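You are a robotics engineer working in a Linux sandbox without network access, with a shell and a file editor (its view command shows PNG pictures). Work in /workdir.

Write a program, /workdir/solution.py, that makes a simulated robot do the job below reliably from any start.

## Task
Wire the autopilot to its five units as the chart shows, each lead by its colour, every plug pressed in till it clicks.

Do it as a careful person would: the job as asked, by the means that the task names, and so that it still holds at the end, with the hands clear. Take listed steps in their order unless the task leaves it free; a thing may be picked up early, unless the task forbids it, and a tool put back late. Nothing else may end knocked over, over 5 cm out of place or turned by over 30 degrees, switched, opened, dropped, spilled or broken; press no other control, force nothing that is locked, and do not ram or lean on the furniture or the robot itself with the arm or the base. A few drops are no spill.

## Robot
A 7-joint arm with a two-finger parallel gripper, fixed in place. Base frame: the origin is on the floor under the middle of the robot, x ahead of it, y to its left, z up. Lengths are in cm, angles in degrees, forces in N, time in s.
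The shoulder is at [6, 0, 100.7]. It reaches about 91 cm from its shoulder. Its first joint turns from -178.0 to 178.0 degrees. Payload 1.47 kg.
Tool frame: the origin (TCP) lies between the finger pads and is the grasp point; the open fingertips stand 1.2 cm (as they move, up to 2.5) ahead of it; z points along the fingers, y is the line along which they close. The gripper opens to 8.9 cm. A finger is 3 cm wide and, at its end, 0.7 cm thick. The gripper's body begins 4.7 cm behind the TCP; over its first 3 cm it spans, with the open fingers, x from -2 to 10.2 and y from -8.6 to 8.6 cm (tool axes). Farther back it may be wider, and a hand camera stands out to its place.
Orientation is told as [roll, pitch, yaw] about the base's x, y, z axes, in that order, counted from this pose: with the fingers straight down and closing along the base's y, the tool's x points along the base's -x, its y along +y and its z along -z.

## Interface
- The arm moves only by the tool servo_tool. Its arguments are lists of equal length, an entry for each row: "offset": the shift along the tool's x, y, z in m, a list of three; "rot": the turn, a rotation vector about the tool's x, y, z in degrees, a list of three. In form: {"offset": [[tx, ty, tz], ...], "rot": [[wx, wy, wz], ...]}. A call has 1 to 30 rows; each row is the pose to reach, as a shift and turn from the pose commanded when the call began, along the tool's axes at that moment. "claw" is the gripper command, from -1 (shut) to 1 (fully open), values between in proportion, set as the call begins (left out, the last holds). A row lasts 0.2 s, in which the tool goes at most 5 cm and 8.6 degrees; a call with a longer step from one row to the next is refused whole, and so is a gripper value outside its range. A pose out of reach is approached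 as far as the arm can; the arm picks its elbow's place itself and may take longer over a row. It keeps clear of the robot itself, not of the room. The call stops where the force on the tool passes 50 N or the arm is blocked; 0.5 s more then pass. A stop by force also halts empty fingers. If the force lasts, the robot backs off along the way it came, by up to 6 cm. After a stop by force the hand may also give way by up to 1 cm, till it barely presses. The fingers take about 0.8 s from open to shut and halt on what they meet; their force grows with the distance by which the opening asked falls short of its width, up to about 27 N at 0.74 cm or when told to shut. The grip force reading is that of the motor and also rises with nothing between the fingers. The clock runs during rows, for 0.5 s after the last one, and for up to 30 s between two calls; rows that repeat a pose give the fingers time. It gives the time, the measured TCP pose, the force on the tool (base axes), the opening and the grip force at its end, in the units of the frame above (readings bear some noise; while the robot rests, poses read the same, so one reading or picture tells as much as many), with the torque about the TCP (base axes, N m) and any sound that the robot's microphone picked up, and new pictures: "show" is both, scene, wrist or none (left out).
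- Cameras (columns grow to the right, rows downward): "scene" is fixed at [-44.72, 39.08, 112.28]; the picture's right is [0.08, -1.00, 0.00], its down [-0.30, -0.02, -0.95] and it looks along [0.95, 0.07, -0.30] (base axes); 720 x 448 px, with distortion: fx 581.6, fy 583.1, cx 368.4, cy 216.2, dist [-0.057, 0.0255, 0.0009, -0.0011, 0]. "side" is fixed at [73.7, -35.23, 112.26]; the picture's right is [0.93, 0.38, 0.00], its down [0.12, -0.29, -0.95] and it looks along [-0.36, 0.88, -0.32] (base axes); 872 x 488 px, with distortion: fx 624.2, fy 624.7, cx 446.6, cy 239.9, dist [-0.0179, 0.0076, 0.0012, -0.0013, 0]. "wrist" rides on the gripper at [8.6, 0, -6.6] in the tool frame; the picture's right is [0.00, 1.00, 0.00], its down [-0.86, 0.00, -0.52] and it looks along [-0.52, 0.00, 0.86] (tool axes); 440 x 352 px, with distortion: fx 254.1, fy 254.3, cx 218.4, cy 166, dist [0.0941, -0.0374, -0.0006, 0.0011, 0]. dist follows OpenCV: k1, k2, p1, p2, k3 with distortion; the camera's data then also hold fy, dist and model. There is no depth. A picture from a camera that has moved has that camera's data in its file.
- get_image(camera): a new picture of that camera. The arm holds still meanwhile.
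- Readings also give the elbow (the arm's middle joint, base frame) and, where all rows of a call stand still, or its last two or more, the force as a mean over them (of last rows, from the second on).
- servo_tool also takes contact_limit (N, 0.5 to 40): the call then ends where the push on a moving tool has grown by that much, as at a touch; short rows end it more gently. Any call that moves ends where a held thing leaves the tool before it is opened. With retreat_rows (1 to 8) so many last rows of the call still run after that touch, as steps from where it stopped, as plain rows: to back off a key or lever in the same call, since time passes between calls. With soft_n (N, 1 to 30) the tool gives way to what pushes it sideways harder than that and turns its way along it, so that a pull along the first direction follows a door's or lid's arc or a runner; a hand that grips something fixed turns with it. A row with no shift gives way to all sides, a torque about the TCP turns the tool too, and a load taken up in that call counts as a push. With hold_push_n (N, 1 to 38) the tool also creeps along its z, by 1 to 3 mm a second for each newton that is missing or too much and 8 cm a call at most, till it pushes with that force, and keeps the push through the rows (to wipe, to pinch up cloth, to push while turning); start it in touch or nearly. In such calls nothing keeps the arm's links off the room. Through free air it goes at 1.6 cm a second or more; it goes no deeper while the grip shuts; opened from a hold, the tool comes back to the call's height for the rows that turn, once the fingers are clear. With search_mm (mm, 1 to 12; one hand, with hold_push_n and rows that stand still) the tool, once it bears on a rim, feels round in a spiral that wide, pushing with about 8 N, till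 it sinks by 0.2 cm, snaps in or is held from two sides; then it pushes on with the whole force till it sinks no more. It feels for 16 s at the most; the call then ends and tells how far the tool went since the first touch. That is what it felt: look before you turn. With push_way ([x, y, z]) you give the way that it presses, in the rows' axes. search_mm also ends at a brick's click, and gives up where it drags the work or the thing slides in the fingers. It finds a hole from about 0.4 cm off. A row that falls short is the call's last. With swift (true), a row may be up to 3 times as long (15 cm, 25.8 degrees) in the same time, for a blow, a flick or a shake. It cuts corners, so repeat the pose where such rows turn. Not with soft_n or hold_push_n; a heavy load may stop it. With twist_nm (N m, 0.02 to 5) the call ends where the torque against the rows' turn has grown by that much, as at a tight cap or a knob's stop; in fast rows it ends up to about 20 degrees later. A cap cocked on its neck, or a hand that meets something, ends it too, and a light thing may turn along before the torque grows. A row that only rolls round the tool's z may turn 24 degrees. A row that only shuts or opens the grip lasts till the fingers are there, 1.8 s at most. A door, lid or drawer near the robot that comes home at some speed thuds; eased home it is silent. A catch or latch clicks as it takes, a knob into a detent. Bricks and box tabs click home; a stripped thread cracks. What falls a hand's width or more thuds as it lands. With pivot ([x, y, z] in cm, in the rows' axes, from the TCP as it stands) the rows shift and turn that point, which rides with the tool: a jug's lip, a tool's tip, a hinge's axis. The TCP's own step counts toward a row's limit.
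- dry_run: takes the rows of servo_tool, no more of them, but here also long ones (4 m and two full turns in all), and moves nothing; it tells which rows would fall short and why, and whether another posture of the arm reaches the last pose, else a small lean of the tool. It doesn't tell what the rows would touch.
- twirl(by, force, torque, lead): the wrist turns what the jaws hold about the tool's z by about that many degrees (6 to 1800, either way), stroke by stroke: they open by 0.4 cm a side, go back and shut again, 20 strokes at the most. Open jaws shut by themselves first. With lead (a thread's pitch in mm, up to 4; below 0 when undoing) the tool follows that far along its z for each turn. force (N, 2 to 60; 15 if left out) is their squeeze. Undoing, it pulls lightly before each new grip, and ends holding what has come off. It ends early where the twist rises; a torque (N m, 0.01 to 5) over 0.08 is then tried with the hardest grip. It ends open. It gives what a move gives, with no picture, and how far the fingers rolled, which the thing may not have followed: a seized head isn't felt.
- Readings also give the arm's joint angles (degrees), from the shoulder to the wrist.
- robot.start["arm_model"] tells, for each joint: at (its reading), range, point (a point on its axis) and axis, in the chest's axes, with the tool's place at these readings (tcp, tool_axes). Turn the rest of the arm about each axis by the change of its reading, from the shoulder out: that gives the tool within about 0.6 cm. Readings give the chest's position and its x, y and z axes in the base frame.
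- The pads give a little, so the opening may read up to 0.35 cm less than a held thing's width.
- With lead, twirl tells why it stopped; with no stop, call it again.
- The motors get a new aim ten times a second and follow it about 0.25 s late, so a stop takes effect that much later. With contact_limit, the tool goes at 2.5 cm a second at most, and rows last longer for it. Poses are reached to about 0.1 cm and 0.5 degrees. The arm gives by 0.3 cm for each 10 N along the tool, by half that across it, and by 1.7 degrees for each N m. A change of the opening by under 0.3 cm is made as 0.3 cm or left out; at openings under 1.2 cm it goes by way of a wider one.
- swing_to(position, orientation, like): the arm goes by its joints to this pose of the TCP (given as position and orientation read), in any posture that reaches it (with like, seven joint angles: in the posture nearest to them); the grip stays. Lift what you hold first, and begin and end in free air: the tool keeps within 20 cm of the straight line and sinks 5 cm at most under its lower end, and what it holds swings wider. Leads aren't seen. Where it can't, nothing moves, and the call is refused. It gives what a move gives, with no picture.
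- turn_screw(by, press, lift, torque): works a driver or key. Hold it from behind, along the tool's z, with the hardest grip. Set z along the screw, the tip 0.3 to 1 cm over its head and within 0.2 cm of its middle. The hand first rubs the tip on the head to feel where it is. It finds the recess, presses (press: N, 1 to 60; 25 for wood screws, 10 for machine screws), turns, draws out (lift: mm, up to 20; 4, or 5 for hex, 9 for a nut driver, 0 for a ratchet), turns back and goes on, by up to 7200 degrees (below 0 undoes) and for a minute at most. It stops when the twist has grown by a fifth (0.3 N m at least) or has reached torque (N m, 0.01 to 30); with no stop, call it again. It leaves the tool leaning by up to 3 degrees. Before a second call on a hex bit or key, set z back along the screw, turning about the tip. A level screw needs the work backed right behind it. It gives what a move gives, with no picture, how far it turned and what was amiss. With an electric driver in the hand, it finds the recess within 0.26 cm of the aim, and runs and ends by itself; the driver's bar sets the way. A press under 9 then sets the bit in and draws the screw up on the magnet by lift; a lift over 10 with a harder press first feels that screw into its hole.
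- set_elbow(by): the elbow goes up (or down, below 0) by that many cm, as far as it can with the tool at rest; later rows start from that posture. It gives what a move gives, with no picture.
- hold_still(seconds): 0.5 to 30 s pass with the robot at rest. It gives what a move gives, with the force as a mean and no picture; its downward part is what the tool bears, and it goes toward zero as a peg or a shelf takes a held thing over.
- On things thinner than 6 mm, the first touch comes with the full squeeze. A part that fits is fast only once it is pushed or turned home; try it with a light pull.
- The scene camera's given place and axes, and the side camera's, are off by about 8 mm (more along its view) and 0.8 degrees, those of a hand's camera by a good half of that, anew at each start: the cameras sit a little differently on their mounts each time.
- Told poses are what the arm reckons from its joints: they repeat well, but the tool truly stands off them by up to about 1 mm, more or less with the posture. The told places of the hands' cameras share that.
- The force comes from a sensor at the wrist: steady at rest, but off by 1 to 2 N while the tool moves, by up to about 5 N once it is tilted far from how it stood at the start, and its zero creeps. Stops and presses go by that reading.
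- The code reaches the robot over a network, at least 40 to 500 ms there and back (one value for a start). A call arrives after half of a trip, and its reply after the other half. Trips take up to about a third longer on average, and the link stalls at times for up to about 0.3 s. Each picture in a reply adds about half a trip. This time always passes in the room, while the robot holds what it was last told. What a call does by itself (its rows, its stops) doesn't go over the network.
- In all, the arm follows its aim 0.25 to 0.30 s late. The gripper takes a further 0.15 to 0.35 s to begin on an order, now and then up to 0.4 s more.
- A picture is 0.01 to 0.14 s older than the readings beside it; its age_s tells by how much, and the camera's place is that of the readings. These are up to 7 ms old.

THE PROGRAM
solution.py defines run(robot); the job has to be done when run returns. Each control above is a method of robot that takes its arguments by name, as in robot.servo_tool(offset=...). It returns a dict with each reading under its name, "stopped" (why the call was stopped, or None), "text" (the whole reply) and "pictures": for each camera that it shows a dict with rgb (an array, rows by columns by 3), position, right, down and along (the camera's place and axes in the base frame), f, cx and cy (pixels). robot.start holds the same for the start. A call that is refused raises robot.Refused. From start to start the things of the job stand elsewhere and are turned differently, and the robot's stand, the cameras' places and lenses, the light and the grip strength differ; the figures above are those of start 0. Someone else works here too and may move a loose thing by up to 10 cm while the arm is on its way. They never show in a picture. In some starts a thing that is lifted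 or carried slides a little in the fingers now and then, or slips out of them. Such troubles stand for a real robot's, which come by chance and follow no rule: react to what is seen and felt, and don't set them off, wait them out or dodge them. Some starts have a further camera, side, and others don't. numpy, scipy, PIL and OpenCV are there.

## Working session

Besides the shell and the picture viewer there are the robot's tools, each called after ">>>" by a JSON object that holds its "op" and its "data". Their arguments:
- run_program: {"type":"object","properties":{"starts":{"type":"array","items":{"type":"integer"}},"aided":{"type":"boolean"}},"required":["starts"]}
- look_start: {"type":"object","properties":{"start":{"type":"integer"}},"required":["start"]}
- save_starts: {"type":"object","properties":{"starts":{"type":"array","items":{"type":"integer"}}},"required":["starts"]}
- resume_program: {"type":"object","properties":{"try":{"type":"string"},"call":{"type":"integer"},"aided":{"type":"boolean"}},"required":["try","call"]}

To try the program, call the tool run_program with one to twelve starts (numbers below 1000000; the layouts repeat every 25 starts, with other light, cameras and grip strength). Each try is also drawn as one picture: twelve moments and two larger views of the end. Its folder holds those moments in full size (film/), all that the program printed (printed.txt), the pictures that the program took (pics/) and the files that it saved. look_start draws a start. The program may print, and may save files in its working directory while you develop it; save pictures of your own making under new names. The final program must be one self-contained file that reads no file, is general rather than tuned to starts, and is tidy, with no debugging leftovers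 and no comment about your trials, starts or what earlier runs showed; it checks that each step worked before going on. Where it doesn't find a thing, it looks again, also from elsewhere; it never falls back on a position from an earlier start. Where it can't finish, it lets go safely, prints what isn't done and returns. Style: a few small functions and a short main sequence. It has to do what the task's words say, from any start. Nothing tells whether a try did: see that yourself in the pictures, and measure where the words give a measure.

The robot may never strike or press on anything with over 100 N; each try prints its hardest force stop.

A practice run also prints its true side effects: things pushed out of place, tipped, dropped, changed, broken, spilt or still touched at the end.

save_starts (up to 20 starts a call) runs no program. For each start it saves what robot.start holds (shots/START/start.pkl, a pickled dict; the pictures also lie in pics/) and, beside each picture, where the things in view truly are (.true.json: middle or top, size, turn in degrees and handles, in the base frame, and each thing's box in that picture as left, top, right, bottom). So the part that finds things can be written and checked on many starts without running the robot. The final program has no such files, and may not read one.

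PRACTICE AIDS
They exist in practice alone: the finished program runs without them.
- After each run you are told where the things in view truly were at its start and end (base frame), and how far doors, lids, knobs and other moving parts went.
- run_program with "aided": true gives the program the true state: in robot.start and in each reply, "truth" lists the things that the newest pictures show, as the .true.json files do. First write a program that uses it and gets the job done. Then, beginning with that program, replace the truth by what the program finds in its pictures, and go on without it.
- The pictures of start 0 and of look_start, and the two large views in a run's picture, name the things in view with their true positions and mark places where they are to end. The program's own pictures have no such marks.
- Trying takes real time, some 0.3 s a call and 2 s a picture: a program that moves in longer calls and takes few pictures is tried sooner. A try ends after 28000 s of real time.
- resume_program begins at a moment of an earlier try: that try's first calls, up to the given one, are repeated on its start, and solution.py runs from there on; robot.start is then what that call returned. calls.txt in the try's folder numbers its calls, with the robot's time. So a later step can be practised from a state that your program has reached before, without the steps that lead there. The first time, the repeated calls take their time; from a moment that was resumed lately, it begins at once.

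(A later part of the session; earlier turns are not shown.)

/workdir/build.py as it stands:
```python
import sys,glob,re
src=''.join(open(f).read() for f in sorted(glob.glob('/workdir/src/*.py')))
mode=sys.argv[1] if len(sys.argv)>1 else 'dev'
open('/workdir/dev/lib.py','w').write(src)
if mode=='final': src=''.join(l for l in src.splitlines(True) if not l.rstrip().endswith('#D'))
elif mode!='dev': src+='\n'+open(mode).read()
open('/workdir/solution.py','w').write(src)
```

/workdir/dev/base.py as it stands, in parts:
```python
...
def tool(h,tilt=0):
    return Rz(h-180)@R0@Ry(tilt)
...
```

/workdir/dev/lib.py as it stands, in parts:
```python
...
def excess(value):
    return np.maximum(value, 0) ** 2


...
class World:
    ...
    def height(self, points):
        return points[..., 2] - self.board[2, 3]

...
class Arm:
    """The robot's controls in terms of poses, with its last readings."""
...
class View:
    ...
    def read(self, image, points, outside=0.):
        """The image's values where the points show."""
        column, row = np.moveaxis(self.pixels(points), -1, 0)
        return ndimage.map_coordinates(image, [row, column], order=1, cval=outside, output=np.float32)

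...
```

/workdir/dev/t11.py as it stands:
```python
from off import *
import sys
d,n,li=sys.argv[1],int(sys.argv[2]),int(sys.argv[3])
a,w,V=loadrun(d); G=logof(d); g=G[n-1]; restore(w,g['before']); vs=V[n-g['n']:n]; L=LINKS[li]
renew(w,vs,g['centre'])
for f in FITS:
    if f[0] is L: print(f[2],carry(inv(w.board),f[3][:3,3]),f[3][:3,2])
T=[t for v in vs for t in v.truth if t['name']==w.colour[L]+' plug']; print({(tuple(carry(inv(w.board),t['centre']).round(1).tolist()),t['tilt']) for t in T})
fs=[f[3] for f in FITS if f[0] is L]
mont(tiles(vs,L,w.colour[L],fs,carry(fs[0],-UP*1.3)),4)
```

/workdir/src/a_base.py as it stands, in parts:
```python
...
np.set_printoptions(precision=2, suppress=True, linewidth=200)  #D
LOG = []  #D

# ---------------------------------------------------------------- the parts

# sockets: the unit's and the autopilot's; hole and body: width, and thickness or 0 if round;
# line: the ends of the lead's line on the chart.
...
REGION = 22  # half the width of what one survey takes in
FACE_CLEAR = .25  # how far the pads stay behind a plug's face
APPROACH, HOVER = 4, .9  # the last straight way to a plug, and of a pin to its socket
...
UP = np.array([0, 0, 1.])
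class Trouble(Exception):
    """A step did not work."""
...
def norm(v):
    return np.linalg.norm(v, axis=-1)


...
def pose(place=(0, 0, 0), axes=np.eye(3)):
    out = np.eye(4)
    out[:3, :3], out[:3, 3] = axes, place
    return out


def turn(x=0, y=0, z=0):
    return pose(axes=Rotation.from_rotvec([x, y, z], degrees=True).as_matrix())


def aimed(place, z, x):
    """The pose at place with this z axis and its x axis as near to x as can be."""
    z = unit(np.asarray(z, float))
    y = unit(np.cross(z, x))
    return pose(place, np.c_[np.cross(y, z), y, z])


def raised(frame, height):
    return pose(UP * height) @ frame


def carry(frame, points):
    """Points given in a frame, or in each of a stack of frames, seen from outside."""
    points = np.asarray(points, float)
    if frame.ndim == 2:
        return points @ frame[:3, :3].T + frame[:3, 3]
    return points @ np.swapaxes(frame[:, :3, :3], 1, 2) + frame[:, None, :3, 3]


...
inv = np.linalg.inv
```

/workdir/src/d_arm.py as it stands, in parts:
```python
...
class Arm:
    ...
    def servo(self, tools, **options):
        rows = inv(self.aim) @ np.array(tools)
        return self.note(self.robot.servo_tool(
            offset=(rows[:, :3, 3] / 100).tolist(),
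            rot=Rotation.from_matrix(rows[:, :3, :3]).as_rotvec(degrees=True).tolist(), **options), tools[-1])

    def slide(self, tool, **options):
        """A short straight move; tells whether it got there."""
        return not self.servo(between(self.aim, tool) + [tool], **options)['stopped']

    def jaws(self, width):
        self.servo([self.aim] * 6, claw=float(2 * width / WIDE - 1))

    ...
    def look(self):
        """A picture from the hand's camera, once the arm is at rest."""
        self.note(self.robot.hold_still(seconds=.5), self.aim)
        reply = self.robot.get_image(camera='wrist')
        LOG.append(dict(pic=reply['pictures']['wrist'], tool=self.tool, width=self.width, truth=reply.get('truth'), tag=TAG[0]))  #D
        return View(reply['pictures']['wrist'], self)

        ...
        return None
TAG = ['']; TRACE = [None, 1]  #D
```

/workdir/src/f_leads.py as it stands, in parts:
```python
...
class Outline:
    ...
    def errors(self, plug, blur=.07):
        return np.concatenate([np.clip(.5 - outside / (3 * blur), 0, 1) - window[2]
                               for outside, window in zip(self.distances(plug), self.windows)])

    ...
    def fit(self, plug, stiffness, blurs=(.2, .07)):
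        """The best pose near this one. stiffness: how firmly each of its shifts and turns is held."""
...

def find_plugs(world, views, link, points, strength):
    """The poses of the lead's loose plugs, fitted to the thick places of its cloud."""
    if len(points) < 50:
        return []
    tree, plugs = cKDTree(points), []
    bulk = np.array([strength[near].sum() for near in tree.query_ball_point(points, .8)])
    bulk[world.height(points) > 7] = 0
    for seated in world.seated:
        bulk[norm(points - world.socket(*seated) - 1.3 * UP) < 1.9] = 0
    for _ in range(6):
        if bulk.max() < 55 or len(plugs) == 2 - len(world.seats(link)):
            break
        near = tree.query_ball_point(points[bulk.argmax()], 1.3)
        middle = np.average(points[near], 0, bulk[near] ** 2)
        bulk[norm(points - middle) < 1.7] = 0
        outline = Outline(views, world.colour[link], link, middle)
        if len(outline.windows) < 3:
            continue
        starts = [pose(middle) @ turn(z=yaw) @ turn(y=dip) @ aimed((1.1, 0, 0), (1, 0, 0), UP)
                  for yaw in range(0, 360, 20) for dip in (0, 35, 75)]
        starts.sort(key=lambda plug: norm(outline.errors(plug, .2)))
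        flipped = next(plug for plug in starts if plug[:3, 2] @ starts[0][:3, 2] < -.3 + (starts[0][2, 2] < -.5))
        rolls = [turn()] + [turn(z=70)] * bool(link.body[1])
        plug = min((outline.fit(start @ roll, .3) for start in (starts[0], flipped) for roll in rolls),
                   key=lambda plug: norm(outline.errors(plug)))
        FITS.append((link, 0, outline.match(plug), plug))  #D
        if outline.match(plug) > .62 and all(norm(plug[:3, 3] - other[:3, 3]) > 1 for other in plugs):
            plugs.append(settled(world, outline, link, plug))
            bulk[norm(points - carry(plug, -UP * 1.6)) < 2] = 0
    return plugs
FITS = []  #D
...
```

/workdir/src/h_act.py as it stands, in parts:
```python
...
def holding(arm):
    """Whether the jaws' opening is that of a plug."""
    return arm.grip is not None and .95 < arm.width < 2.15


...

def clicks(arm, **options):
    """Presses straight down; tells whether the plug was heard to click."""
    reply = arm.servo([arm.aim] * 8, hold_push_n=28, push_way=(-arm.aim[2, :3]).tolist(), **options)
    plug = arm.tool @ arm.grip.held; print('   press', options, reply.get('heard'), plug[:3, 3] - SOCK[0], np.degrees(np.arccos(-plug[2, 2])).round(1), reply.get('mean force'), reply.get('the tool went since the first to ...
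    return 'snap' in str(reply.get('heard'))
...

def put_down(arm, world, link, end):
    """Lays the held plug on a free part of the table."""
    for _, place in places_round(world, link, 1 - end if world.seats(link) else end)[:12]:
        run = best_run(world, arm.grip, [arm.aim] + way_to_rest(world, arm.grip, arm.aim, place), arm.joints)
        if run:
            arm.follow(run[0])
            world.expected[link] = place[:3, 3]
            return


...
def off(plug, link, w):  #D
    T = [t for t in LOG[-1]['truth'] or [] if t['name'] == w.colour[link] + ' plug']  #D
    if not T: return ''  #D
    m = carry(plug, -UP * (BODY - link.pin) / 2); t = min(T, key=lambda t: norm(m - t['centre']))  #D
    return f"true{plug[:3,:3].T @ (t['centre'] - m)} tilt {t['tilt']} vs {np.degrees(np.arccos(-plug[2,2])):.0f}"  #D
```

```bash
cd /workdir; python3 - <<'E'
p='src/f_leads.py'; s=open(p).read()
a=s.index("        starts = [pose(middle) @ turn(z=yaw)"); b=s.index("        FITS.append")
s=s[:a]+"        plug = best_fit(world, outline, link, middle)\n"+s[b:]
s=s.replace('''def find_plugs(''','''def best_fit(world, outline, link, middle):
    """The plug's pose round a place, tried from several beginnings and the other way round."""
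    def misfit(plug):
        sunk = -world.height(carry(plug, np.vstack(outline.parts))).min()
        return norm(outline.errors(plug)) * (1 + excess(sunk - .15))

    starts = [min((pose(middle) @ turn(z=yaw) @ turn(y=dip) @ aimed((1.1, 0, 0), (1, 0, 0), UP)
                   for yaw in range(0, 360, 20)), key=lambda plug: norm(outline.errors(plug, .2))) for dip in (0, 35, 75)]
    starts.append(starts[0] @ pose(-2.2 * UP) @ turn(x=180))
    rolls = (0, 60, 120) if link.body[1] else (0,)
    return min((outline.fit(start @ turn(z=roll), .3) for start in starts for roll in rolls), key=misfit)


def find_plugs(''')
open(p,'w').write(s)
p='src/h_act.py'; s=open(p).read()
a=s.index("def clicks("); b=s.index("def put_down(")
s=s[:a]+'''def clicks(arm, force, **options):
    """Presses straight down; tells whether the plug was heard to click."""
    reply = arm.servo([arm.aim] * 8, hold_push_n=force, push_way=(-arm.aim[2, :3]).tolist(), **options)
    arm.aim = arm.tool
    plug = arm.tool @ arm.grip.held; print('   press', force, options.get('search_mm'), reply.get('heard'), plug[:3, 3] - SOCK[0], np.degrees(np.arccos(-plug[2, 2])).round(1), reply.get('mean force'), reply.get('the tool went since the first touch'), str(reply['stopped'])[17:50])  #D
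    return 'snap' in str(reply.get('heard'))
SOCK = [0]  #D


def plumb(arm, place):
    """The tool's pose with the held plug standing upright on a place."""
    return aimed(place, -UP, (arm.aim @ arm.grip.held)[:3, 0]) @ inv(arm.grip.held)


def press_through(arm):
    """Presses home a plug that has entered its socket; if the fingers meet the case first, grips it higher."""
    for again in range(3):
        arm.slide(raised(plumb(arm, (arm.tool @ arm.grip.held)[:3, 3]), .1 * again))
        if again:
            arm.jaws(arm.width + .6)
            arm.slide(raised(arm.aim, .35))
            arm.jaws(0)
        if holding(arm) and clicks(arm, 28):
            return True
    return False


def press_home(arm, world, link, end):
    """Lowers the held plug onto its socket, feels for the hole and presses till it clicks."""
    socket = world.socket(link, end)
    SOCK[0] = socket  #D
    for reach in (4, 9):
        arm.slide(plumb(arm, socket + (link.pin + HOVER) * UP))
        TAG[0] = 'hover'; arm.look()  #D
        print('   hover', arm.width, off(arm.tool @ arm.grip.held, link, world))  #D
        if not holding(arm):
            raise Trouble('the plug slipped out')
        arm.slide(raised(arm.aim, .2 - HOVER), contact_limit=4)
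        if clicks(arm, 14, search_mm=reach):
            return
        entered = (arm.tool @ arm.grip.held)[2, 3] - socket[2] < link.pin - .3
        if entered and press_through(arm):
            return
        arm.slide(raised(arm.aim, link.pin + HOVER))
        if entered:
            break
    raise Trouble('the plug did not click')


'''+s[b:]
open(p,'w').write(s)
p='src/a_base.py'; s=open(p).read()
s=s.replace("FACE_CLEAR = .25","FACE_CLEAR = .3")
open(p,'w').write(s)
p='src/d_arm.py'; s=open(p).read()
s=s.replace("TRACE = [None, 1]","TRACE = [None, 0]")
open(p,'w').write(s)
E
python3 build.py; cd dev; time python3 t11.py 016_start113 31 1; python3 t11.py 016_start107 46 0
cat > ../sm.sh <<'E'
#!/bin/bash
# summary of a batch
for d in /workdir/runs/$1_start*; do echo "== $(basename $d) $(tail -2 $d/printed.txt | tr '\n' ' ') plans $(grep -c ' plan ' $d/printed.txt) presses $(grep -c ' press ' $d/printed.txt)"; awk '/ plan /{p=$1" "$2} /TROUBLE|HEARD|UNSEATED|jammed|rise stopped|refused|Traceback|Error|Stopped/{print "   " p ": " $0}' $d/printed.txt | cut -c1-130 | sed 's/  */ /g' | head -${2:-12}; done
E
chmod +x ../sm.sh
```

```text
0.9017488339890225 [-20.66  14.12   0.78] [-0.66  0.75  0.01]
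{((-20.1, 14.0, 0.8), 90), ((-0.0, 8.5, 3.9), 0)}
0.928697657048237 [-32.36   0.27   0.68] [-0.98 -0.19 -0.03]
{((-15.1, 4.6, 3.7), 0), ((-31.9, 0.8, 0.8), 90)}
real	0m12.624s
user	0m23.085s
sys	0m0.280s
```

```bash
cd /workdir; python3 - <<'E'
p='src/a_base.py'; s=open(p).read()
s=s.replace("LOG = []  #D\n","LOG = []  #D\nimport builtins  #D\ndef print(*a, **k):  #D\n    with open('dbg.txt', 'a') as f: builtins.print(*a, file=f, **k)  #D\n")
open(p,'w').write(s)
p='build.py'; s=open(p).read()
s=s.replace(".write(src)\nif mode",".write(src+'\\nprint = builtins.print\\n')\nif mode")
open(p,'w').write(s)
E
sed -i 's/printed.txt/dbg.txt/g' sm.sh; python3 build.py
```

```text
(no output)
```

>>> {"op": "run_program", "data": {"starts": [200,201,202,203,204,205,206,208,209,210,211,212], "aided": true}}

```text
start 200: the program ran to its end; ended at 4581 s after 2094 calls; force stops 0; side effects: none; picture: runs/018_start200/film.png
truly, at the start (base frame, cm): red lead middle [13.0, 65.5, 73.3]; red plug middle [18.3, 58.3, 73.6], turned -130.0 degrees; red plug middle [21.1, 61.6, 73.6], turned -130.0 degrees; blue lead middle [20.2, 69.3, 73.3]; blue plug middle [26.1, 62.6, 73.6], turned -124.0 degrees; blue plug middle [28.6, 66.2, 73.6], turned -124.0 degrees; yellow lead middle [23.9, 76.6, 73.3]; yellow plug middle [31.8, 72.0, 73.6], turned -106.0 degrees; yellow plug middle [33.0, 76.2, 73.6], turned -106.0 degrees; green lead middle [73.1, 28.7, 73.3]; green plug middle [65.1, 33.1, 73.6], turned 47.0 degrees; green plug middle [68.0, 36.4, 73.6], turned 47.0 degrees; white lead middle [65.2, 20.8, 73.3]; white plug middle [56.6, 24.0, 73.6], turned 56.0 degrees; white plug middle [59.1, 27.7, 73.6], turned 56.0 degrees
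truly, at the end (base frame, cm): red lead middle [35.7, 51.9, 81.6]; red plug middle [37.5, 46.2, 77.0], turned 42.0 degrees; red plug middle [29.1, 53.1, 76.8], turned 128.0 degrees; blue lead middle [40.9, 55.8, 81.5]; blue plug middle [40.7, 49.5, 77.1], turned 134.0 degrees; blue plug middle [34.7, 58.8, 76.7], turned 135.0 degrees; yellow lead middle [23.9, 76.6, 73.3]; yellow plug middle [31.8, 72.0, 73.6], turned -106.0 degrees; yellow plug middle [33.0, 76.2, 73.6], turned -106.0 degrees; green lead middle [57.4, 38.2, 76.6]; green plug middle [60.7, 35.2, 73.7], turned 81.0 degrees; green plug middle [55.9, 37.6, 76.8], turned 126.0 degrees; white lead middle [44.0, 35.7, 79.4]; white plug middle [43.3, 40.2, 76.8], turned -171.0 degrees; white plug middle [50.3, 31.9, 76.4], turned 115.0 degrees; wiring chart middle [64.9, 59.4, 87.5], turned -40.0 degrees

start 201: the program ran to its end; ended at 2992 s after 1623 calls; force stops 1, the hardest at 50 N; side effects: none; picture: runs/018_start201/film.png
truly, at the start (base frame, cm): red lead middle [4.5, 57.8, 73.3]; red plug middle [10.7, 51.2, 73.6], turned -123.0 degrees; red plug middle [13.1, 54.9, 73.6], turned -123.0 degrees; blue lead middle [14.9, 62.9, 73.3]; blue plug middle [19.6, 55.2, 73.6], turned -134.0 degrees; blue plug middle [22.7, 58.4, 73.6], turned -134.0 degrees; yellow lead middle [18.9, 70.5, 73.3]; yellow plug middle [23.5, 62.5, 73.6], turned -136.0 degrees; yellow plug middle [26.7, 65.6, 73.6], turned -136.0 degrees; green lead middle [66.5, 18.0, 73.3]; green plug middle [58.1, 21.8, 73.6], turned 52.0 degrees; green plug middle [60.8, 25.3, 73.6], turned 52.0 degrees; white lead middle [59.8, 11.8, 73.3]; white plug middle [51.1, 14.7, 73.6], turned 58.0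 degrees; white plug middle [53.4, 18.5, 73.6], turned 58.0 degrees
truly, at the end (base frame, cm): red lead middle [28.5, 44.7, 81.3]; red plug middle [30.3, 39.1, 77.0], turned 40.0 degrees; red plug middle [22.0, 46.0, 76.8], turned 105.0 degrees; blue lead middle [32.6, 48.6, 82.7]; blue plug middle [33.5, 42.3, 77.1], turned 136.0 degrees; blue plug middle [27.6, 51.7, 76.7], turned 135.0 degrees; yellow lead middle [49.3, 43.8, 77.5]; yellow plug middle [60.0, 36.8, 74.0], turned 70.0 degrees; yellow plug middle [40.9, 43.8, 76.9], turned 134.0 degrees; green lead middle [44.2, 35.5, 78.5]; green plug middle [39.5, 36.4, 76.8], turned -70.0 degrees; green plug middle [48.9, 30.5, 76.9], turned 166.0 degrees; white lead middle [41.8, 31.5, 80.8]; white plug middle [36.3, 33.2, 76.8], turned -160.0 degrees; white plug middle [43.2, 24.8, 76.4], turned -179.0 degrees; wiring chart middle [50.7, 58.9, 87.5], turned -39.0 degrees

start 202: the program ran to its end; ended at 3348 s after 1491 calls; force stops 0; side effects: none; picture: runs/018_start202/film.png
truly, at the start (base frame, cm): red lead middle [5.8, 50.9, 73.3]; red plug middle [10.1, 43.0, 73.6], turned -138.0 degrees; red plug middle [13.4, 45.9, 73.6], turned -138.0 degrees; blue lead middle [14.5, 56.6, 73.3]; blue plug middle [19.1, 48.8, 73.6], turned -135.0 degrees; blue plug middle [22.2, 52.0, 73.6], turned -135.0 degrees; yellow lead middle [20.0, 68.4, 73.3]; yellow plug middle [24.1, 60.2, 73.6], turned -139.0 degrees; yellow plug middle [27.5, 63.1, 73.6], turned -139.0 degrees; green lead middle [67.1, 14.0, 73.3]; green plug middle [60.1, 20.1, 73.6], turned 35.0 degrees; green plug middle [63.7, 22.6, 73.6], turned 35.0 degrees; white lead middle [65.0, 5.6, 73.3]; white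 plug middle [56.3, 8.5, 73.6], turned 58.0 degrees; white plug middle [58.6, 12.3, 73.6], turned 58.0 degrees; wiring chart middle [52.6, 50.9, 87.5], turned -50.0 degrees
truly, at the end (base frame, cm): red lead middle [27.9, 32.4, 80.1]; red plug middle [22.0, 38.9, 76.8], turned 94.0 degrees; red plug middle [30.3, 32.0, 77.1], turned -11.0 degrees; blue lead middle [28.6, 39.6, 82.0]; blue plug middle [27.6, 44.6, 76.8], turned -44.0 degrees; blue plug middle [33.6, 35.3, 77.1], turned -44.0 degrees; yellow lead middle [44.3, 43.5, 76.9]; yellow plug middle [38.0, 53.5, 73.6], turned 37.0 degrees; yellow plug middle [41.0, 36.8, 76.9], turned 135.0 degrees; green lead middle [44.8, 29.5, 81.6]; green plug middle [39.5, 29.3, 76.8], turned 93.0 degrees; green plug middle [48.9, 23.4, 76.8], turned 163.0 degrees; white lead middle [41.7, 24.6, 79.3]; white plug middle [36.3, 26.1, 76.8], turned -175.0 degrees; white plug middle [43.2, 17.8, 76.4], turned 161.0 degrees; wiring chart middle [52.6, 50.9, 87.5], turned -50.0 degrees
solution.py:1358: RuntimeWarning: invalid value encountered in arccos
  return f"true{plug[:3,:3].T @ (t['centre'] - m)} tilt {t['tilt']} vs {np.degrees(np.arccos(-plug[2,2])):.0f}"  #D

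start 203: the program ran to its end; ended at 2283 s after 1242 calls; force stops 0; side effects: none; picture: runs/018_start203/film.png
truly, at the start (base frame, cm): red lead middle [5.0, 53.4, 73.3]; red plug middle [10.0, 45.9, 73.6], turned -132.0 degrees; red plug middle [12.9, 49.2, 73.6], turned -132.0 degrees; blue lead middle [15.1, 55.9, 73.3]; blue plug middle [19.5, 48.0, 73.6], turned -137.0 degrees; blue plug middle [22.6, 51.0, 73.6], turned -138.0 degrees; yellow lead middle [17.2, 63.0, 73.3]; yellow plug middle [23.9, 56.8, 73.6], turned -120.0 degrees; yellow plug middle [25.8, 60.0, 73.6], turned -121.0 degrees; green lead middle [66.0, 15.6, 73.3]; green plug middle [57.4, 19.0, 73.6], turned 55.0 degrees; green plug middle [60.0, 22.6, 73.6], turned 55.0 degrees; white lead middle [61.5, 10.1, 73.3]; white plug middle [52.3, 11.0, 73.6], turned 71.0 degrees; white plug middle [53.7, 15.2, 73.6], turned 71.0 degrees; wiring chart middle [54.4, 47.0, 87.5], turned -46.0 degrees
truly, at the end (base frame, cm): red lead middle [29.2, 36.4, 79.4]; red plug middle [22.0, 39.0, 76.8], turned 51.0 degrees; red plug middle [30.3, 32.1, 77.0], turned 35.0 degrees; blue lead middle [28.6, 39.7, 80.0]; blue plug middle [27.7, 44.6, 76.7], turned 135.0 degrees; blue plug middle [33.6, 35.3, 77.1], turned -44.0 degrees; yellow lead middle [47.3, 34.7, 79.4]; yellow plug middle [41.0, 36.7, 76.9], turned 135.0 degrees; yellow plug middle [43.9, 39.4, 73.9], turned 128.0 degrees; green lead middle [46.9, 26.7, 82.8]; green plug middle [39.5, 29.3, 76.8], turned -69.0 degrees; green plug middle [48.9, 23.4, 76.8], turned -159.0 degrees; white lead middle [41.1, 24.6, 80.1]; white plug middle [36.3, 26.1, 76.8], turned -143.0 degrees; white plug middle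 [43.2, 17.8, 76.4], turned -159.0 degrees; wiring chart middle [54.4, 47.0, 87.5], turned -46.0 degrees

start 204: the program ran to its end; ended at 6055 s after 3042 calls; force stops 0; side effects: none; picture: runs/018_start204/film.png
truly, at the start (base frame, cm): red lead middle [14.3, 49.3, 73.3]; red plug middle [19.4, 41.9, 73.6], turned -132.0 degrees; red plug middle [22.3, 45.2, 73.6], turned -132.0 degrees; blue lead middle [19.1, 58.6, 73.3]; blue plug middle [23.3, 50.7, 73.6], turned -138.0 degrees; blue plug middle [26.6, 53.6, 73.6], turned -138.0 degrees; yellow lead middle [31.8, 66.9, 73.3]; yellow plug middle [34.2, 58.0, 73.6], turned -151.0 degrees; yellow plug middle [38.0, 60.2, 73.6], turned -151.0 degrees; green lead middle [73.9, 16.2, 73.3]; green plug middle [64.7, 16.8, 73.6], turned 73.0 degrees; green plug middle [66.0, 21.0, 73.6], turned 73.0 degrees; white lead middle [65.4, 7.1, 73.3]; white plug middle [56.8, 10.4, 73.6], turned 55.0 degrees; white plug middle [59.3, 14.1, 73.6], turned 55.0 degrees
truly, at the end (base frame, cm): red lead middle [35.2, 36.3, 78.1]; red plug middle [37.3, 32.0, 77.1], turned 28.0 degrees; red plug middle [29.0, 38.9, 76.9], turned -162.0 degrees; blue lead middle [35.3, 52.3, 76.1]; blue plug middle [27.9, 62.8, 73.9], turned -119.0 degrees; blue plug middle [34.7, 44.6, 76.7], turned 135.0 degrees; yellow lead middle [53.2, 35.4, 77.7]; yellow plug middle [48.0, 36.7, 76.9], turned 135.0 degrees; yellow plug middle [48.3, 42.2, 73.8], turned 134.0 degrees; green lead middle [64.7, 24.6, 78.9]; green plug middle [55.9, 23.4, 76.8], turned 168.0 degrees; green plug middle [74.8, 17.6, 73.7], turned 44.0 degrees; white lead middle [49.3, 24.1, 79.6]; white plug middle [43.4, 26.1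, 76.8], turned -175.0 degrees; white plug middle [50.3, 17.8, 76.4], turned 169.0 degrees; wiring chart middle [64.1, 39.0, 87.5], turned -48.0 degrees

start 205: the program ran to its end; ended at 4086 s after 2078 calls; force stops 0; side effects: none; picture: runs/018_start205/film.png
truly, at the start (base frame, cm): red lead middle [7.5, 42.0, 73.3]; red plug middle [11.9, 34.2, 73.6], turned -137.0 degrees; red plug middle [15.1, 37.2, 73.6], turned -137.0 degrees; blue lead middle [9.3, 53.1, 73.3]; blue plug middle [13.1, 45.0, 73.6], turned -140.0 degrees; blue plug middle [16.5, 47.8, 73.6], turned -140.0 degrees; yellow lead middle [18.5, 51.7, 73.3]; yellow plug middle [18.8, 42.4, 73.6], turned -150.0 degrees; yellow plug middle [22.6, 44.5, 73.6], turned -150.0 degrees; green lead middle [68.6, 12.9, 73.3]; green plug middle [59.5, 14.1, 73.6], turned 69.0 degrees; green plug middle [61.1, 18.2, 73.6], turned 69.0 degrees; white lead middle [60.7, 0.4, 73.3]; white plug middle [52.5, 4.7, 73.6], turned 49.0 degrees; white plug middle [55.5, 8.0, 73.6], turned 49.0 degrees; wiring chart middle [54.9, 40.4, 87.5], turned -46.0 degrees
truly, at the end (base frame, cm): red lead middle [27.0, 29.7, 78.4]; red plug middle [30.3, 24.9, 77.0], turned 39.0 degrees; red plug middle [22.0, 31.9, 76.8], turned 40.0 degrees; blue lead middle [30.4, 34.1, 82.7]; blue plug middle [33.6, 28.2, 77.1], turned 134.0 degrees; blue plug middle [27.7, 37.5, 76.7], turned 136.0 degrees; yellow lead middle [36.9, 28.8, 79.7]; yellow plug middle [36.5, 25.3, 76.9], turned 134.0 degrees; yellow plug middle [40.9, 29.6, 76.9], turned 136.0 degrees; green lead middle [43.3, 17.9, 79.4]; green plug middle [48.9, 16.3, 76.8], turned 111.0 degrees; green plug middle [39.5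, 22.3, 77.1], turned 112.0 degrees; white lead middle [42.0, 17.2, 81.1]; white plug middle [36.3, 19.0, 76.8], turned -156.0 degrees; white plug middle [43.2, 10.7, 76.4], turned 163.0 degrees; wiring chart middle [54.9, 40.4, 87.5], turned -46.0 degrees

start 206: the program ran to its end; ended at 3071 s after 1380 calls; force stops 0; side effects: none; picture: runs/018_start206/film.png
truly, at the start (base frame, cm): red lead middle [12.0, 57.9, 73.3]; red plug middle [17.0, 50.4, 73.6], turned -133.0 degrees; red plug middle [19.9, 53.6, 73.6], turned -133.0 degrees; blue lead middle [20.6, 64.3, 73.3]; blue plug middle [25.2, 56.5, 73.6], turned -135.0 degrees; blue plug middle [28.3, 59.6, 73.6], turned -135.0 degrees; yellow lead middle [29.5, 74.4, 73.3]; yellow plug middle [31.4, 65.4, 73.6], turned -154.0 degrees; yellow plug middle [35.3, 67.3, 73.6], turned -154.0 degrees; green lead middle [74.1, 18.7, 73.3]; green plug middle [66.8, 24.2, 73.6], turned 39.0 degrees; green plug middle [70.2, 27.0, 73.6], turned 39.0 degrees; white lead middle [63.6, 10.0, 73.3]; white plug middle [55.1, 13.3, 73.6], turned 55.0 degrees; white plug middle [57.5, 16.9, 73.6], turned 55.0 degrees; wiring chart middle [55.6, 63.4, 87.5], turned -49.0 degrees
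truly, at the end (base frame, cm): red lead middle [35.4, 41.4, 79.9]; red plug middle [29.1, 46.0, 76.8], turned 110.0 degrees; red plug middle [37.4, 39.1, 77.0], turned -10.0 degrees; blue lead middle [38.7, 46.4, 78.5]; blue plug middle [34.7, 51.7, 76.7], turned 135.0 degrees; blue plug middle [40.6, 42.4, 77.1], turned -46.0 degrees; yellow lead middle [51.7, 46.4, 77.0]; yellow plug middle [48.0, 43.8, 76.9], turned 137.0 degrees; yellow plug middle [48.0, 51.4, 73.8], turned 177.0 degrees; green lead middle [51.6, 33.0, 80.4]; green plug middle [55.9, 30.5, 76.8], turned 161.0 degrees; green plug middle [46.6, 36.4, 76.8], turned -127.0 degrees; white lead middle [47.1, 27.8, 78.5]; white plug middle [50.3, 24.8, 76.5], turned 154.0 degrees; white plug middle [43.4, 33.1, 76.8], turned -22.0 degrees; wiring chart middle [55.6, 63.4, 87.5], turned -49.0 degrees

start 208: the program ran to its end; ended at 2713 s after 1370 calls; force stops 0; side effects: none; picture: runs/018_start208/film.png
truly, at the start (base frame, cm): red lead middle [12.7, 57.2, 73.3]; red plug middle [14.9, 48.5, 73.6], turned -153.0 degrees; red plug middle [18.8, 50.5, 73.6], turned -153.0 degrees; blue lead middle [16.3, 61.7, 73.3]; blue plug middle [21.0, 54.0, 73.6], turned -134.0 degrees; blue plug middle [24.0, 57.2, 73.6], turned -134.0 degrees; yellow lead middle [25.5, 71.1, 73.3]; yellow plug middle [29.1, 62.7, 73.6], turned -143.0 degrees; yellow plug middle [32.6, 65.4, 73.6], turned -143.0 degrees; green lead middle [65.4, 12.5, 73.3]; green plug middle [59.4, 19.6, 73.6], turned 26.0 degrees; green plug middle [63.4, 21.5, 73.6], turned 26.0 degrees; white lead middle [64.6, 7.8, 73.4]; white plug middle [55.6, 10.7, 73.6], turned 60.0 degrees; white plug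 middle [58.3, 14.4, 73.6], turned 58.0 degrees; wiring chart middle [55.5, 49.7, 87.5], turned -48.0 degrees
truly, at the end (base frame, cm): red lead middle [32.4, 40.8, 81.1]; red plug middle [33.9, 35.6, 77.0], turned 171.0 degrees; red plug middle [25.6, 42.5, 76.8], turned 53.0 degrees; blue lead middle [36.8, 45.2, 81.2]; blue plug middle [37.1, 38.8, 77.1], turned 135.0 degrees; blue plug middle [31.2, 48.2, 76.7], turned 134.0 degrees; yellow lead middle [40.2, 48.8, 77.0]; yellow plug middle [29.4, 57.8, 73.7], turned 56.0 degrees; yellow plug middle [44.5, 40.2, 76.9], turned -43.0 degrees; green lead middle [49.4, 32.3, 80.6]; green plug middle [43.1, 32.9, 76.8], turned -147.0 degrees; green plug middle [52.4, 26.9, 76.8], turned 162.0 degrees; white lead middle [45.5, 27.8, 81.5]; white plug middle [39.8, 29.6, 76.8], turned -172.0 degrees; white plug middle [46.7, 21.3, 76.4], turned 161.0 degrees; wiring chart middle [55.5, 49.7, 87.5], turned -48.0 degrees

start 209: the program ran to its end; ended at 2110 s after 1086 calls; force stops 0; side effects: none; picture: runs/018_start209/film.png
truly, at the start (base frame, cm): red lead middle [9.2, 58.7, 73.3]; red plug middle [13.1, 50.6, 73.6], turned -141.0 degrees; red plug middle [16.5, 53.4, 73.6], turned -141.0 degrees; blue lead middle [17.0, 60.0, 73.3]; blue plug middle [22.2, 52.6, 73.6], turned -130.0 degrees; blue plug middle [25.1, 56.0, 73.6], turned -130.0 degrees; yellow lead middle [22.8, 66.4, 73.3]; yellow plug middle [27.5, 58.5, 73.6], turned -135.0 degrees; yellow plug middle [30.6, 61.6, 73.6], turned -135.0 degrees; green lead middle [65.0, 13.2, 73.3]; green plug middle [57.2, 18.1, 73.6], turned 44.0 degrees; green plug middle [60.3, 21.2, 73.6], turned 44.0 degrees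; white lead middle [56.0, 5.3, 73.3]; white plug middle [50.4, 12.6, 73.6], turned 24.0 degrees; white plug middle [54.4, 14.4, 73.6], turned 24.0 degrees
truly, at the end (base frame, cm): red lead middle [32.6, 40.4, 79.9]; red plug middle [33.9, 35.6, 77.0], turned 130.0 degrees; red plug middle [25.6, 42.5, 76.8], turned 53.0 degrees; blue lead middle [36.8, 45.1, 83.1]; blue plug middle [37.1, 38.9, 77.1], turned 135.0 degrees; blue plug middle [31.2, 48.2, 76.7], turned 134.0 degrees; yellow lead middle [48.4, 42.3, 76.1]; yellow plug middle [44.5, 40.2, 76.9], turned 135.0 degrees; yellow plug middle [57.5, 34.3, 73.8], turned -111.0 degrees; green lead middle [49.3, 32.5, 82.3]; green plug middle [43.1, 32.9, 76.8], turned -145.0 degrees; green plug middle [52.4, 27.0, 76.8], turned 163.0 degrees; white lead middle [43.2, 26.1, 84.9]; white plug middle [39.8, 29.6, 76.8], turned -37.0 degrees; white plug middle [46.7, 21.3, 76.4], turned -112.0 degrees; wiring chart middle [51.9, 55.3, 87.5], turned -43.0 degrees

start 210: the program ran to its end; ended at 1786 s after 883 calls; force stops 0; side effects: none; picture: runs/018_start210/film.png
truly, at the start (base frame, cm): red lead middle [8.2, 49.1, 73.3]; red plug middle [13.4, 41.7, 73.6], turned -131.0 degrees; red plug middle [16.3, 45.0, 73.6], turned -131.0 degrees; blue lead middle [13.7, 54.5, 73.3]; blue plug middle [19.7, 47.8, 73.6], turned -123.0 degrees; blue plug middle [22.1, 51.5, 73.6], turned -123.0 degrees; yellow lead middle [35.3, 64.3, 73.3]; yellow plug middle [36.1, 55.1, 73.6], turned -161.0 degrees; yellow plug middle [40.3, 56.5, 73.6], turned -161.0 degrees; green lead middle [60.5, 7.0, 73.6]; green plug middle [56.2, 15.2, 73.6], turned 15.0 degrees; green plug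 middle [60.5, 16.1, 73.6], turned 14.0 degrees; white lead middle [58.3, 6.7, 73.3]; white plug middle [49.2, 6.2, 73.6], turned 77.0 degrees; white plug middle [49.9, 10.8, 73.6], turned 78.0 degrees; wiring chart middle [60.6, 37.8, 87.5], turned -52.0 degrees
truly, at the end (base frame, cm): red lead middle [25.6, 37.9, 81.6]; red plug middle [30.3, 32.0, 77.0], turned 138.0 degrees; red plug middle [21.9, 38.9, 76.9], turned 132.0 degrees; blue lead middle [32.8, 39.1, 78.1]; blue plug middle [33.6, 35.3, 77.1], turned 135.0 degrees; blue plug middle [27.6, 44.6, 76.7], turned 134.0 degrees; yellow lead middle [36.5, 35.8, 79.8]; yellow plug middle [36.6, 32.3, 76.9], turned -45.0 degrees; yellow plug middle [40.9, 36.7, 76.9], turned 135.0 degrees; green lead middle [45.8, 29.1, 81.8]; green plug middle [39.5, 29.4, 76.8], turned -106.0 degrees; green plug middle [48.9, 23.4, 76.8], turned -163.0 degrees; white lead middle [42.0, 23.7, 80.9]; white plug middle [36.3, 26.1, 76.8], turned -171.0 degrees; white plug middle [43.2, 17.7, 76.4], turned 169.0 degrees; wiring chart middle [60.6, 37.8, 87.5], turned -52.0 degrees

start 211: the program ran to its end; ended at 5920 s after 2827 calls; force stops 0; side effects: none; picture: runs/018_start211/film.png
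truly, at the start (base frame, cm): red lead middle [14.0, 55.8, 73.3]; red plug middle [20.4, 49.4, 73.6], turned -121.0 degrees; red plug middle [22.7, 53.2, 73.6], turned -121.0 degrees; blue lead middle [21.6, 64.1, 73.3]; blue plug middle [26.0, 56.2, 73.6], turned -136.0 degrees; blue plug middle [29.2, 59.2, 73.6], turned -136.0 degrees; yellow lead middle [28.4, 63.5, 73.3]; yellow plug middle [34.9, 56.7, 73.6], turned -107.0 degrees; yellow plug middle [36.2, 60.9, 73.6], turned -107.0 degrees; green lead middle [77.3, 19.5, 73.3]; green plug middle [72.8, 27.6, 73.6], turned 15.0 degrees; green plug middle [77.1, 28.7, 73.6], turned 15.0 degrees; white lead middle [63.2, 6.1, 73.3]; white plug middle [58.6, 14.1, 73.6], turned 17.0 degrees; white plug middle [62.8, 15.3, 73.6], turned 17.0 degrees
truly, at the end (base frame, cm): red lead middle [39.3, 41.3, 79.6]; red plug middle [40.9, 35.6, 77.1], turned 129.0 degrees; red plug middle [32.6, 42.4, 76.9], turned 53.0 degrees; blue lead middle [43.3, 41.3, 78.9]; blue plug middle [38.3, 48.2, 76.7], turned -45.0 degrees; blue plug middle [44.2, 38.8, 77.1], turned -43.0 degrees; yellow lead middle [50.1, 47.0, 75.8]; yellow plug middle [51.5, 40.3, 76.9], turned 135.0 degrees; yellow plug middle [41.9, 57.2, 73.7], turned -147.0 degrees; green lead middle [65.7, 28.2, 78.9]; green plug middle [66.4, 26.4, 73.6], turned -28.0 degrees; green plug middle [59.5, 27.0, 76.8], turned 162.0 degrees; white lead middle [52.5, 27.9, 81.0]; white plug middle [46.9, 29.6, 76.8], turned -170.0 degrees; white plug middle [53.8, 21.3, 76.4], turned -155.0 degrees; wiring chart middle [59.1, 57.4, 87.5], turned -51.0 degrees

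start 212: the program ran to its end; ended at 3248 s after 1765 calls; force stops 0; side effects: none; picture: runs/018_start212/film.png
truly, at the start (base frame, cm): red lead middle [5.7, 49.2, 73.3]; red plug middle [11.6, 42.4, 73.6], turned -126.0 degrees; red plug middle [14.1, 45.9, 73.6], turned -126.0 degrees; blue lead middle [13.6, 57.2, 73.3]; blue plug middle [18.1, 49.5, 73.6], turned -135.0 degrees; blue plug middle [21.2, 52.6, 73.6], turned -135.0 degrees; yellow lead middle [18.8, 62.4, 73.3]; yellow plug middle [24.0, 54.8, 73.6], turned -131.0 degrees; yellow plug middle [26.9, 58.1, 73.6], turned -131.0 degrees; green lead middle [61.0, 8.2, 73.3]; green plug middle [56.2, 16.0, 73.6], turned 18.0 degrees; green plug middle [60.3, 17.4, 73.6], turned 18.0 degrees; white lead middle [58.1, 1.4, 73.3]; white plug middle [50.4, 6.4, 73.6], turned 44.0 degrees; white plug middle [53.6, 9.5, 73.6], turned 44.0 degrees; wiring chart middle [47.6, 52.7, 87.5], turned -42.0 degrees
truly, at the end (base frame, cm): red lead middle [28.5, 34.8, 79.1]; red plug middle [22.0, 39.0, 76.8], turned -42.0 degrees; red plug middle [30.4, 32.0, 77.1], turned 162.0 degrees; blue lead middle [33.3, 38.9, 79.5]; blue plug middle [33.5, 35.2, 77.1], turned 135.0 degrees; blue plug middle [27.6, 44.6, 76.7], turned 134.0 degrees; yellow lead middle [48.0, 33.8, 77.1]; yellow plug middle [40.9, 36.7, 76.9], turned 134.0 degrees; yellow plug middle [58.2, 27.3, 73.9], turned -9.0 degrees; green lead middle [44.6, 29.5, 79.9]; green plug middle [39.5, 29.4, 76.8], turned -44.0 degrees; green plug middle [48.9, 23.4, 76.8], turned -157.0 degrees; white lead middle [41.9, 24.3, 81.5]; white plug middle [36.3, 26.1, 76.8], turned -173.0 degrees; white plug middle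 [43.2, 17.8, 76.4], turned 161.0 degrees; wiring chart middle [47.6, 52.7, 87.5], turned -42.0 degrees
```

```bash
cd /workdir; cat > sm.sh <<'E'
#!/bin/bash
for d in /workdir/runs/$1_start*; do echo "== $(basename $d) $(tail -2 $d/dbg.txt | tr '\n' ' ') plans $(grep -c ' plan ' $d/dbg.txt)"; awk '/ plan /{p=substr($1,1,1) $2} /TROUBLE|HEARD|UNSEATED|jammed|rise stopped|refused|Traceback|Error|Stopped/{k=($1=="TROUBLE")? $3" "$4" "$5" "$6 : ($1=="HEARD"||$1=="UNSEATED")? $1" "$2 : $1; c[p":"k]++} END{for(k in c) print k" x"c[k]}' $d/dbg.txt | sort | tr '\n' ';'; echo; done
E
./sm.sh 018
```

```text
== 018_start200 Not wired: RADIO, HEIGHT t 4580.8  plans 74
b0:is in the way x1;b0:plug did not click x2;g0:is in the way x3;g0:plug did not click x8;g0:plug is not where x1;g0:plug is out of x11;g0:refused x1;g1:plug is out of x3;w0:plug did not click x3;y0:plug is out of x30;
== 018_start201 Not wired: RADIO t 2991.8  plans 40
g1:plug did not click x1;w0:HEARD thud x1;w0:arm was stopped: the x1;y0:jammed x24;y0:plug did not click x1;y0:plug sits askew in x8;y1:jammed x1;
== 018_start202 Not wired: RADIO t 3346.9  plans 42
b0:HEARD pop x1;b0:rise x1;g1:arm was stopped: the x2;r1:rise x1;y0:plug did not click x11;y0:plug is not where x1;y0:way for the arm x1;y1:UNSEATED b0 x1;y1:plug is out of x15;
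== 018_start203 Not wired: RADIO t 2282.9  plans 45
b1:plug did not click x2;g1:plug did not click x2;r0:is in the way x1;r0:plug did not click x1;y1:plug is out of x29;
== 018_start204 Not wired: GPS, RADIO, HEIGHT t 6054.8  plans 113
b0:is in the way x8;b0:jammed x27;b0:plug did not click x1;b0:plug is out of x1;b0:plug sits askew in x9;b1:jammed x19;b1:plug did not click x2;b1:plug sits askew in x5;g1:plug is out of x29;r0:HEARD thud x1;r0:arm was stopped: the x1;r0:plug did not click x4;r0:refused x1;r1:HEARD pop x1;r1:is in the way x12;r1:plug did not click x1;y1:plug is out of x28;
== 018_start205 Not wired: HEIGHT t 4085.9  plans 29
b1:plug did not click x1;g0:plug did not click x1;g1:UNSEATED y1 x1;g1:grip missed the plug x1;g1:loose plug was found x9;r0:plug did not click x1;y0:plug did not click x1;y1:HEARD pop x1;y1:UNSEATED g1 x1;y1:is in the way x4;y1:jammed x6;y1:plug did not click x1;
== 018_start206 Not wired: RADIO t 3070.5  plans 41
g1:plug did not click x2;g1:refused x2;w1:plug did not click x1;y0:is in the way x2;y0:jammed x18;y0:plug did not click x2;y0:plug sits askew in x5;y1:plug is out of x17;
== 018_start208 Not wired: RADIO t 2713.2  plans 38
r1:refused x1;y0:grip missed the plug x2;y0:is in the way x1;y0:jammed x3;y0:plug did not click x3;y0:plug is not where x1;y1:plug is out of x7;
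== 018_start209 Not wired: RADIO t 2109.7  plans 41
b1:grip missed the plug x1;r1:plug did not click x1;r1:refused x1;w0:plug did not click x1;y1:plug is out of x28;
== 018_start210 All five leads are wired. t 1785.3  plans 21

== 018_start211 Not wired: RADIO, HEIGHT t 5920.2  plans 86
b0:HEARD pop x1;b0:HEARD thud x1;b0:is in the way x1;b0:jammed x6;b0:loose plug was found x2;b0:plug did not click x4;b0:plug is not where x1;b0:plug is out of x1;b0:plug sits askew in x2;b0:plug slipped out t x1;b0:refused x2;b1:plug did not click x1;b1:plug sits askew in x2;g0:plug did not click x1;g1:plug is out of x27;r1:plug did not click x1;y1:HEARD pop x1;y1:UNSEATED b0 x1;y1:arm was stopped: the x1;y1:is in the way x8;y1:jammed x2;y1:plug is out of x9;y1:plug sits askew in x1;
== 018_start212 Not wired: RADIO t 3248.0  plans 44
g1:grip missed the plug x1;g1:plug did not click x1;r0:plug did not click x1;r1:plug did not click x2;y0:plug did not click x1;y1:is in the way x1;
```

```bash
cd /workdir; for s in 203 209 212; do grep -B7 'did not click' runs/018_start$s/dbg.txt | grep -e plan -e hover -e press -e grip | cut -c1-140 | sed 's/  */ /g' | head -14; echo; done
```

```text
 grip 1.1 [ 0.05 -0.03 -0. ] true[-0.02 -0.04 -0.03] tilt 90 vs 90
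 hover 1.1 true[-0.1 0.02 0.06] tilt 1 vs 0
 press 14 4 None [0.07 0.09 0.47] 2.2 [-2.04, -1.5, 7.72] [-0.15, 0.01, -0.95] it sank and bears again, or is h
 press 28 None None [0.33 0.12 0.08] 1.9 [-6.92, -6.38, 22.87] None 
 press 28 None None [ 0.25 0.09 -0.32] 1.0 [-6.9, -6.82, 26.58] None 
 press 28 None None [ 0.29 0.01 -0.3 ] 0.1 [-7.05, -8.3, 27.77] None 
 grip 1.18 [-0.05 0. -0.02] true[-0.02 -0.02 -0.05] tilt 91 vs 90
 hover 1.18 true[ 0.04 -0.01 -0.09] tilt 1 vs 0
 press 14 4 None [0.02 0.15 0.42] 1.7 [-1.2, -1.14, 6.15] [-0.01, 0.05, -0.49] it sank and bears again, or is h
 press 28 None None [0.1 0.27 0.3 ] 1.6 [-6.15, -5.73, 23.59] None 
 press 28 None None [ 0.02 0.2 -0.39] 1.1 [-5.97, -4.35, 26.6] None 
 press 28 None None [ 0.09 0.21 -0.39] 0.2 [-5.96, -4.31, 27.26] None 
 grip 1.71 [-0. 0.01 -0. ] true[-0.02 -0. 0.11] tilt 90 vs 90
 hover 1.71 true[-0.04 -0.03 0.08] tilt 11 vs 0

red 1 plan c11 g2 a14A b-1 w1.2 at[-29 -1] dip-0 roll-0 move none t 1017.3 n 100
 grip 1.1 [0.01 0.03 0.03] true[-0.01 -0.04 0.3 ] tilt 90 vs 90
 hover 1.1 true[-0.08 0. 0.24] tilt 1 vs 0
 press 14 4 None [-0. -0.38 0.58] 3.0 [0.44, 0.07, 8.29] [0.06, -0.45, -0.55] 
 press 28 None None [-0. -0.45 -0.01] 1.1 [5.32, 0.79, 21.87] None 
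 grip 1.22 [ 0.02 0.01 -0.03] true[-0.01 0.04 0.06] tilt 90 vs 90
 hover 1.22 true[-0.01 0. 0.04] tilt 1 vs 0
 press 14 4 None [0.1 0.1 0.51] 2.0 [-2.1, 0.17, 6.97] [0.0, -0.01, -0.58] it sank and bears again, or is h
 press 28 None None [ 0.39 0.23 -0.27] 1.1 [-5.66, -2.34, 20.74] None 
 press 28 None None [ 0.38 0.22 -0.35] 0.6 [-6.53, -2.01, 27.58] None 
 press 28 None None [ 0.39 0.22 -0.33] 0.0 [-4.58, -1.98, 27.63] None 

 grip 1.72 [-0.04 0.03 -0.01] true[-0.28 0.03 0.4 ] tilt 96 vs 96
 hover 1.72 true[-0.16 0.07 0.35] tilt 2 vs 0
 press 14 4 None [ 0.06 -0.11 0.73] 1.4 [-1.4, -1.36, 7.23] [0.02, -0.16, -0.84] it sank and bears again, or is h
 press 28 None None [0.2 0.13 0.35] 1.4 [-2.54, -5.19, 21.64] None 
 press 28 None None [ 0.11 -0.05 -0.44] 0.5 [-3.56, -7.17, 25.37] None 
 press 28 None None [ 0.14 -0.04 -0.43] 0.4 [-1.26, -7.33, 27.3] None 
 grip 1.12 [-0.02 0.02 0.03] true[-0.07 0.02 0.11] tilt 90 vs 90
 hover 1.12 true[-0.01 -0.03 0.03] tilt 0 vs 0
 press 14 4 None [0.08 0.15 0.53] 2.7 [-1.6, -2.08, 5.12] [0.07, 0.0, -0.55] it sank and bears again, or is h
 press 28 None None [ 0.17 0.41 -0.05] 1.4 [-5.52, -6.75, 21.79] None 
 press 28 None None [ 0.14 0.22 -0.41] 1.1 [-6.95, -8.57, 27.79] None 
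 press 28 None None [ 0.14 0.23 -0.39] 0.2 [-7.03, -7.17, 27.87] None 
 grip 1.2 [0.01 0.01 0.01] true[-0.07 0.06 0.13] tilt 90 vs 90
 hover 1.2 true[-0.06 0.09 0.07] tilt 1 vs 0
```

```bash
cd /workdir; grep -n -e ' plan ' -e 'did not' runs/018_start203/dbg.txt | head -5 | cut -c1-120; for s in 200 201 202 203 204 205 206 208 209 210 211 212; do awk '/ plan /{a=$6} /press 14/{r=$4; if(r=="snap")print a" s14"; else n=0} /press 28/{n++; if($4=="snap")print a" s28_"n} /did not click/{print a" fail"}' runs/018_start$s/dbg.txt; done | sed 's/^a[0-9]*//' | sort | uniq -c
```

```text
2:yellow 0 plan c22 g6 a50B b-1 w1.7 at[-26  11] dip-0 roll0 rest[-23  15] move none t 77.8 n 18
8:yellow 1 plan none move none t 178.5 n 25
10:yellow 1 plan none move none t 215.2 n 29
12:yellow 1 plan none move none t 243.1 n 33
14:yellow 1 plan none move none t 273.2 n 37
     13 A fail
      1 A s14
     64 A s28_1
      1 A s28_3
     53 B fail
      2 B s14
     40 B s28_1
```

```bash
cd /workdir; cat > callof.sh <<'E'
#!/bin/bash
# run dir, picture count -> call number
grep get_image /workdir/runs/$1/calls.txt | sed -n "$2p"
E
chmod +x callof.sh; grep -B8 -m1 'did not' runs/018_start203/dbg.txt | grep plan; n=$(grep -B8 -m1 'did not' runs/018_start203/dbg.txt | grep plan | awk '{print $NF}'); ./callof.sh 018_start203 $((n+3))
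cat > dev/e10.py <<'E'
def run(robot):
    arm = Arm(robot); top = arm.tool.copy()
    def say(tag, r):
        d = inv(top) @ arm.tool; arm.aim = arm.tool
        T=[t for t in robot.get_image(camera='wrist')['truth'] if t['name']=='green plug']; t=min(T,key=lambda t:norm(t['centre']-arm.tool[:3,3]))
        print(tag, r.get('heard'), arm.tool[:3,3]-top[:3,3], Rotation.from_matrix(d[:3,:3]).as_rotvec(degrees=True).round(1), r['wrist_force'], r['moment'], t['centre'], t['tilt'], str(r['stopped'])[17:40])
    def push(f, n=8, **o): say(f'{f} {o}', arm.servo([arm.aim]*n, hold_push_n=f, push_way=(-arm.aim[2,:3]).tolist(), **o))
    def again(): say('out', arm.servo([raised(arm.tool, 1.5)]*2)); arm.slide(top); arm.slide(raised(top,-.7))
    arm.slide(raised(top,-.7)); push(14, search_mm=4); push(28, soft_n=1); again()
    push(14, search_mm=4); push(28, search_mm=2); again()
    push(28, search_mm=4); again()
    push(14, search_mm=4); push(18); push(24); push(30); again()
E
python3 build.py dev/e10.py
```

```text
green 1 plan c13 g5 a45B b0 w1.2 at[29 13] dip-0 roll0 move none t 524.5 n 64
291 564.8 s get_image
```

>>> {"op": "resume_program", "data": {"try": "018_start203", "call": 291, "aided": true}}

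```text
start 203: the program ran to its end; ended at 635 s after 35 calls; force stops 0; side effects: ap green lead a is still touched; picture: runs/019_start203/film.png
truly, at the start (base frame, cm): red lead middle [5.0, 53.4, 73.3]; red plug middle [10.0, 45.9, 73.6], turned -132.0 degrees; red plug middle [12.9, 49.2, 73.6], turned -132.0 degrees; blue lead middle [15.1, 55.9, 73.3]; blue plug middle [19.5, 48.0, 73.6], turned -137.0 degrees; blue plug middle [22.6, 51.0, 73.6], turned -138.0 degrees; yellow lead middle [17.2, 63.0, 73.3]; yellow plug middle [23.9, 56.8, 73.6], turned -120.0 degrees; yellow plug middle [25.8, 60.0, 73.6], turned -121.0 degrees; green lead middle [66.0, 15.6, 73.3]; green plug middle [57.4, 19.0, 73.6], turned 55.0 degrees; green plug middle [60.0, 22.6, 73.6], turned 55.0 degrees; white lead middle [61.5, 10.1, 73.3]; white plug middle [52.3, 11.0, 73.6], turned 71.0 degrees; white plug middle [53.7, 15.2, 73.6], turned 71.0 degrees; wiring chart middle [54.4, 47.0, 87.5], turned -46.0 degrees
truly, at the end (base frame, cm): red lead middle [5.0, 53.4, 73.3]; red plug middle [10.0, 45.9, 73.6], turned -132.0 degrees; red plug middle [12.9, 49.2, 73.6], turned -132.0 degrees; blue lead middle [15.1, 55.9, 73.3]; blue plug middle [19.5, 48.0, 73.6], turned -137.0 degrees; blue plug middle [22.6, 51.0, 73.6], turned -138.0 degrees; yellow lead middle [47.3, 34.7, 79.4]; yellow plug middle [41.0, 36.7, 76.9], turned 135.0 degrees; yellow plug middle [43.9, 39.4, 73.9], turned 128.0 degrees; green lead middle [48.4, 26.2, 82.8]; green plug middle [38.8, 29.1, 79.6], turned 166.0 degrees; green plug middle [48.9, 23.4, 76.8], turned -159.0 degrees; white lead middle [61.5, 10.1, 73.3]; white plug middle [52.3, 11.0, 73.6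], turned 71.0 degrees; white plug middle [53.7, 15.2, 73.6], turned 71.0 degrees; wiring chart middle [54.4, 47.0, 87.5], turned -46.0 degrees
```

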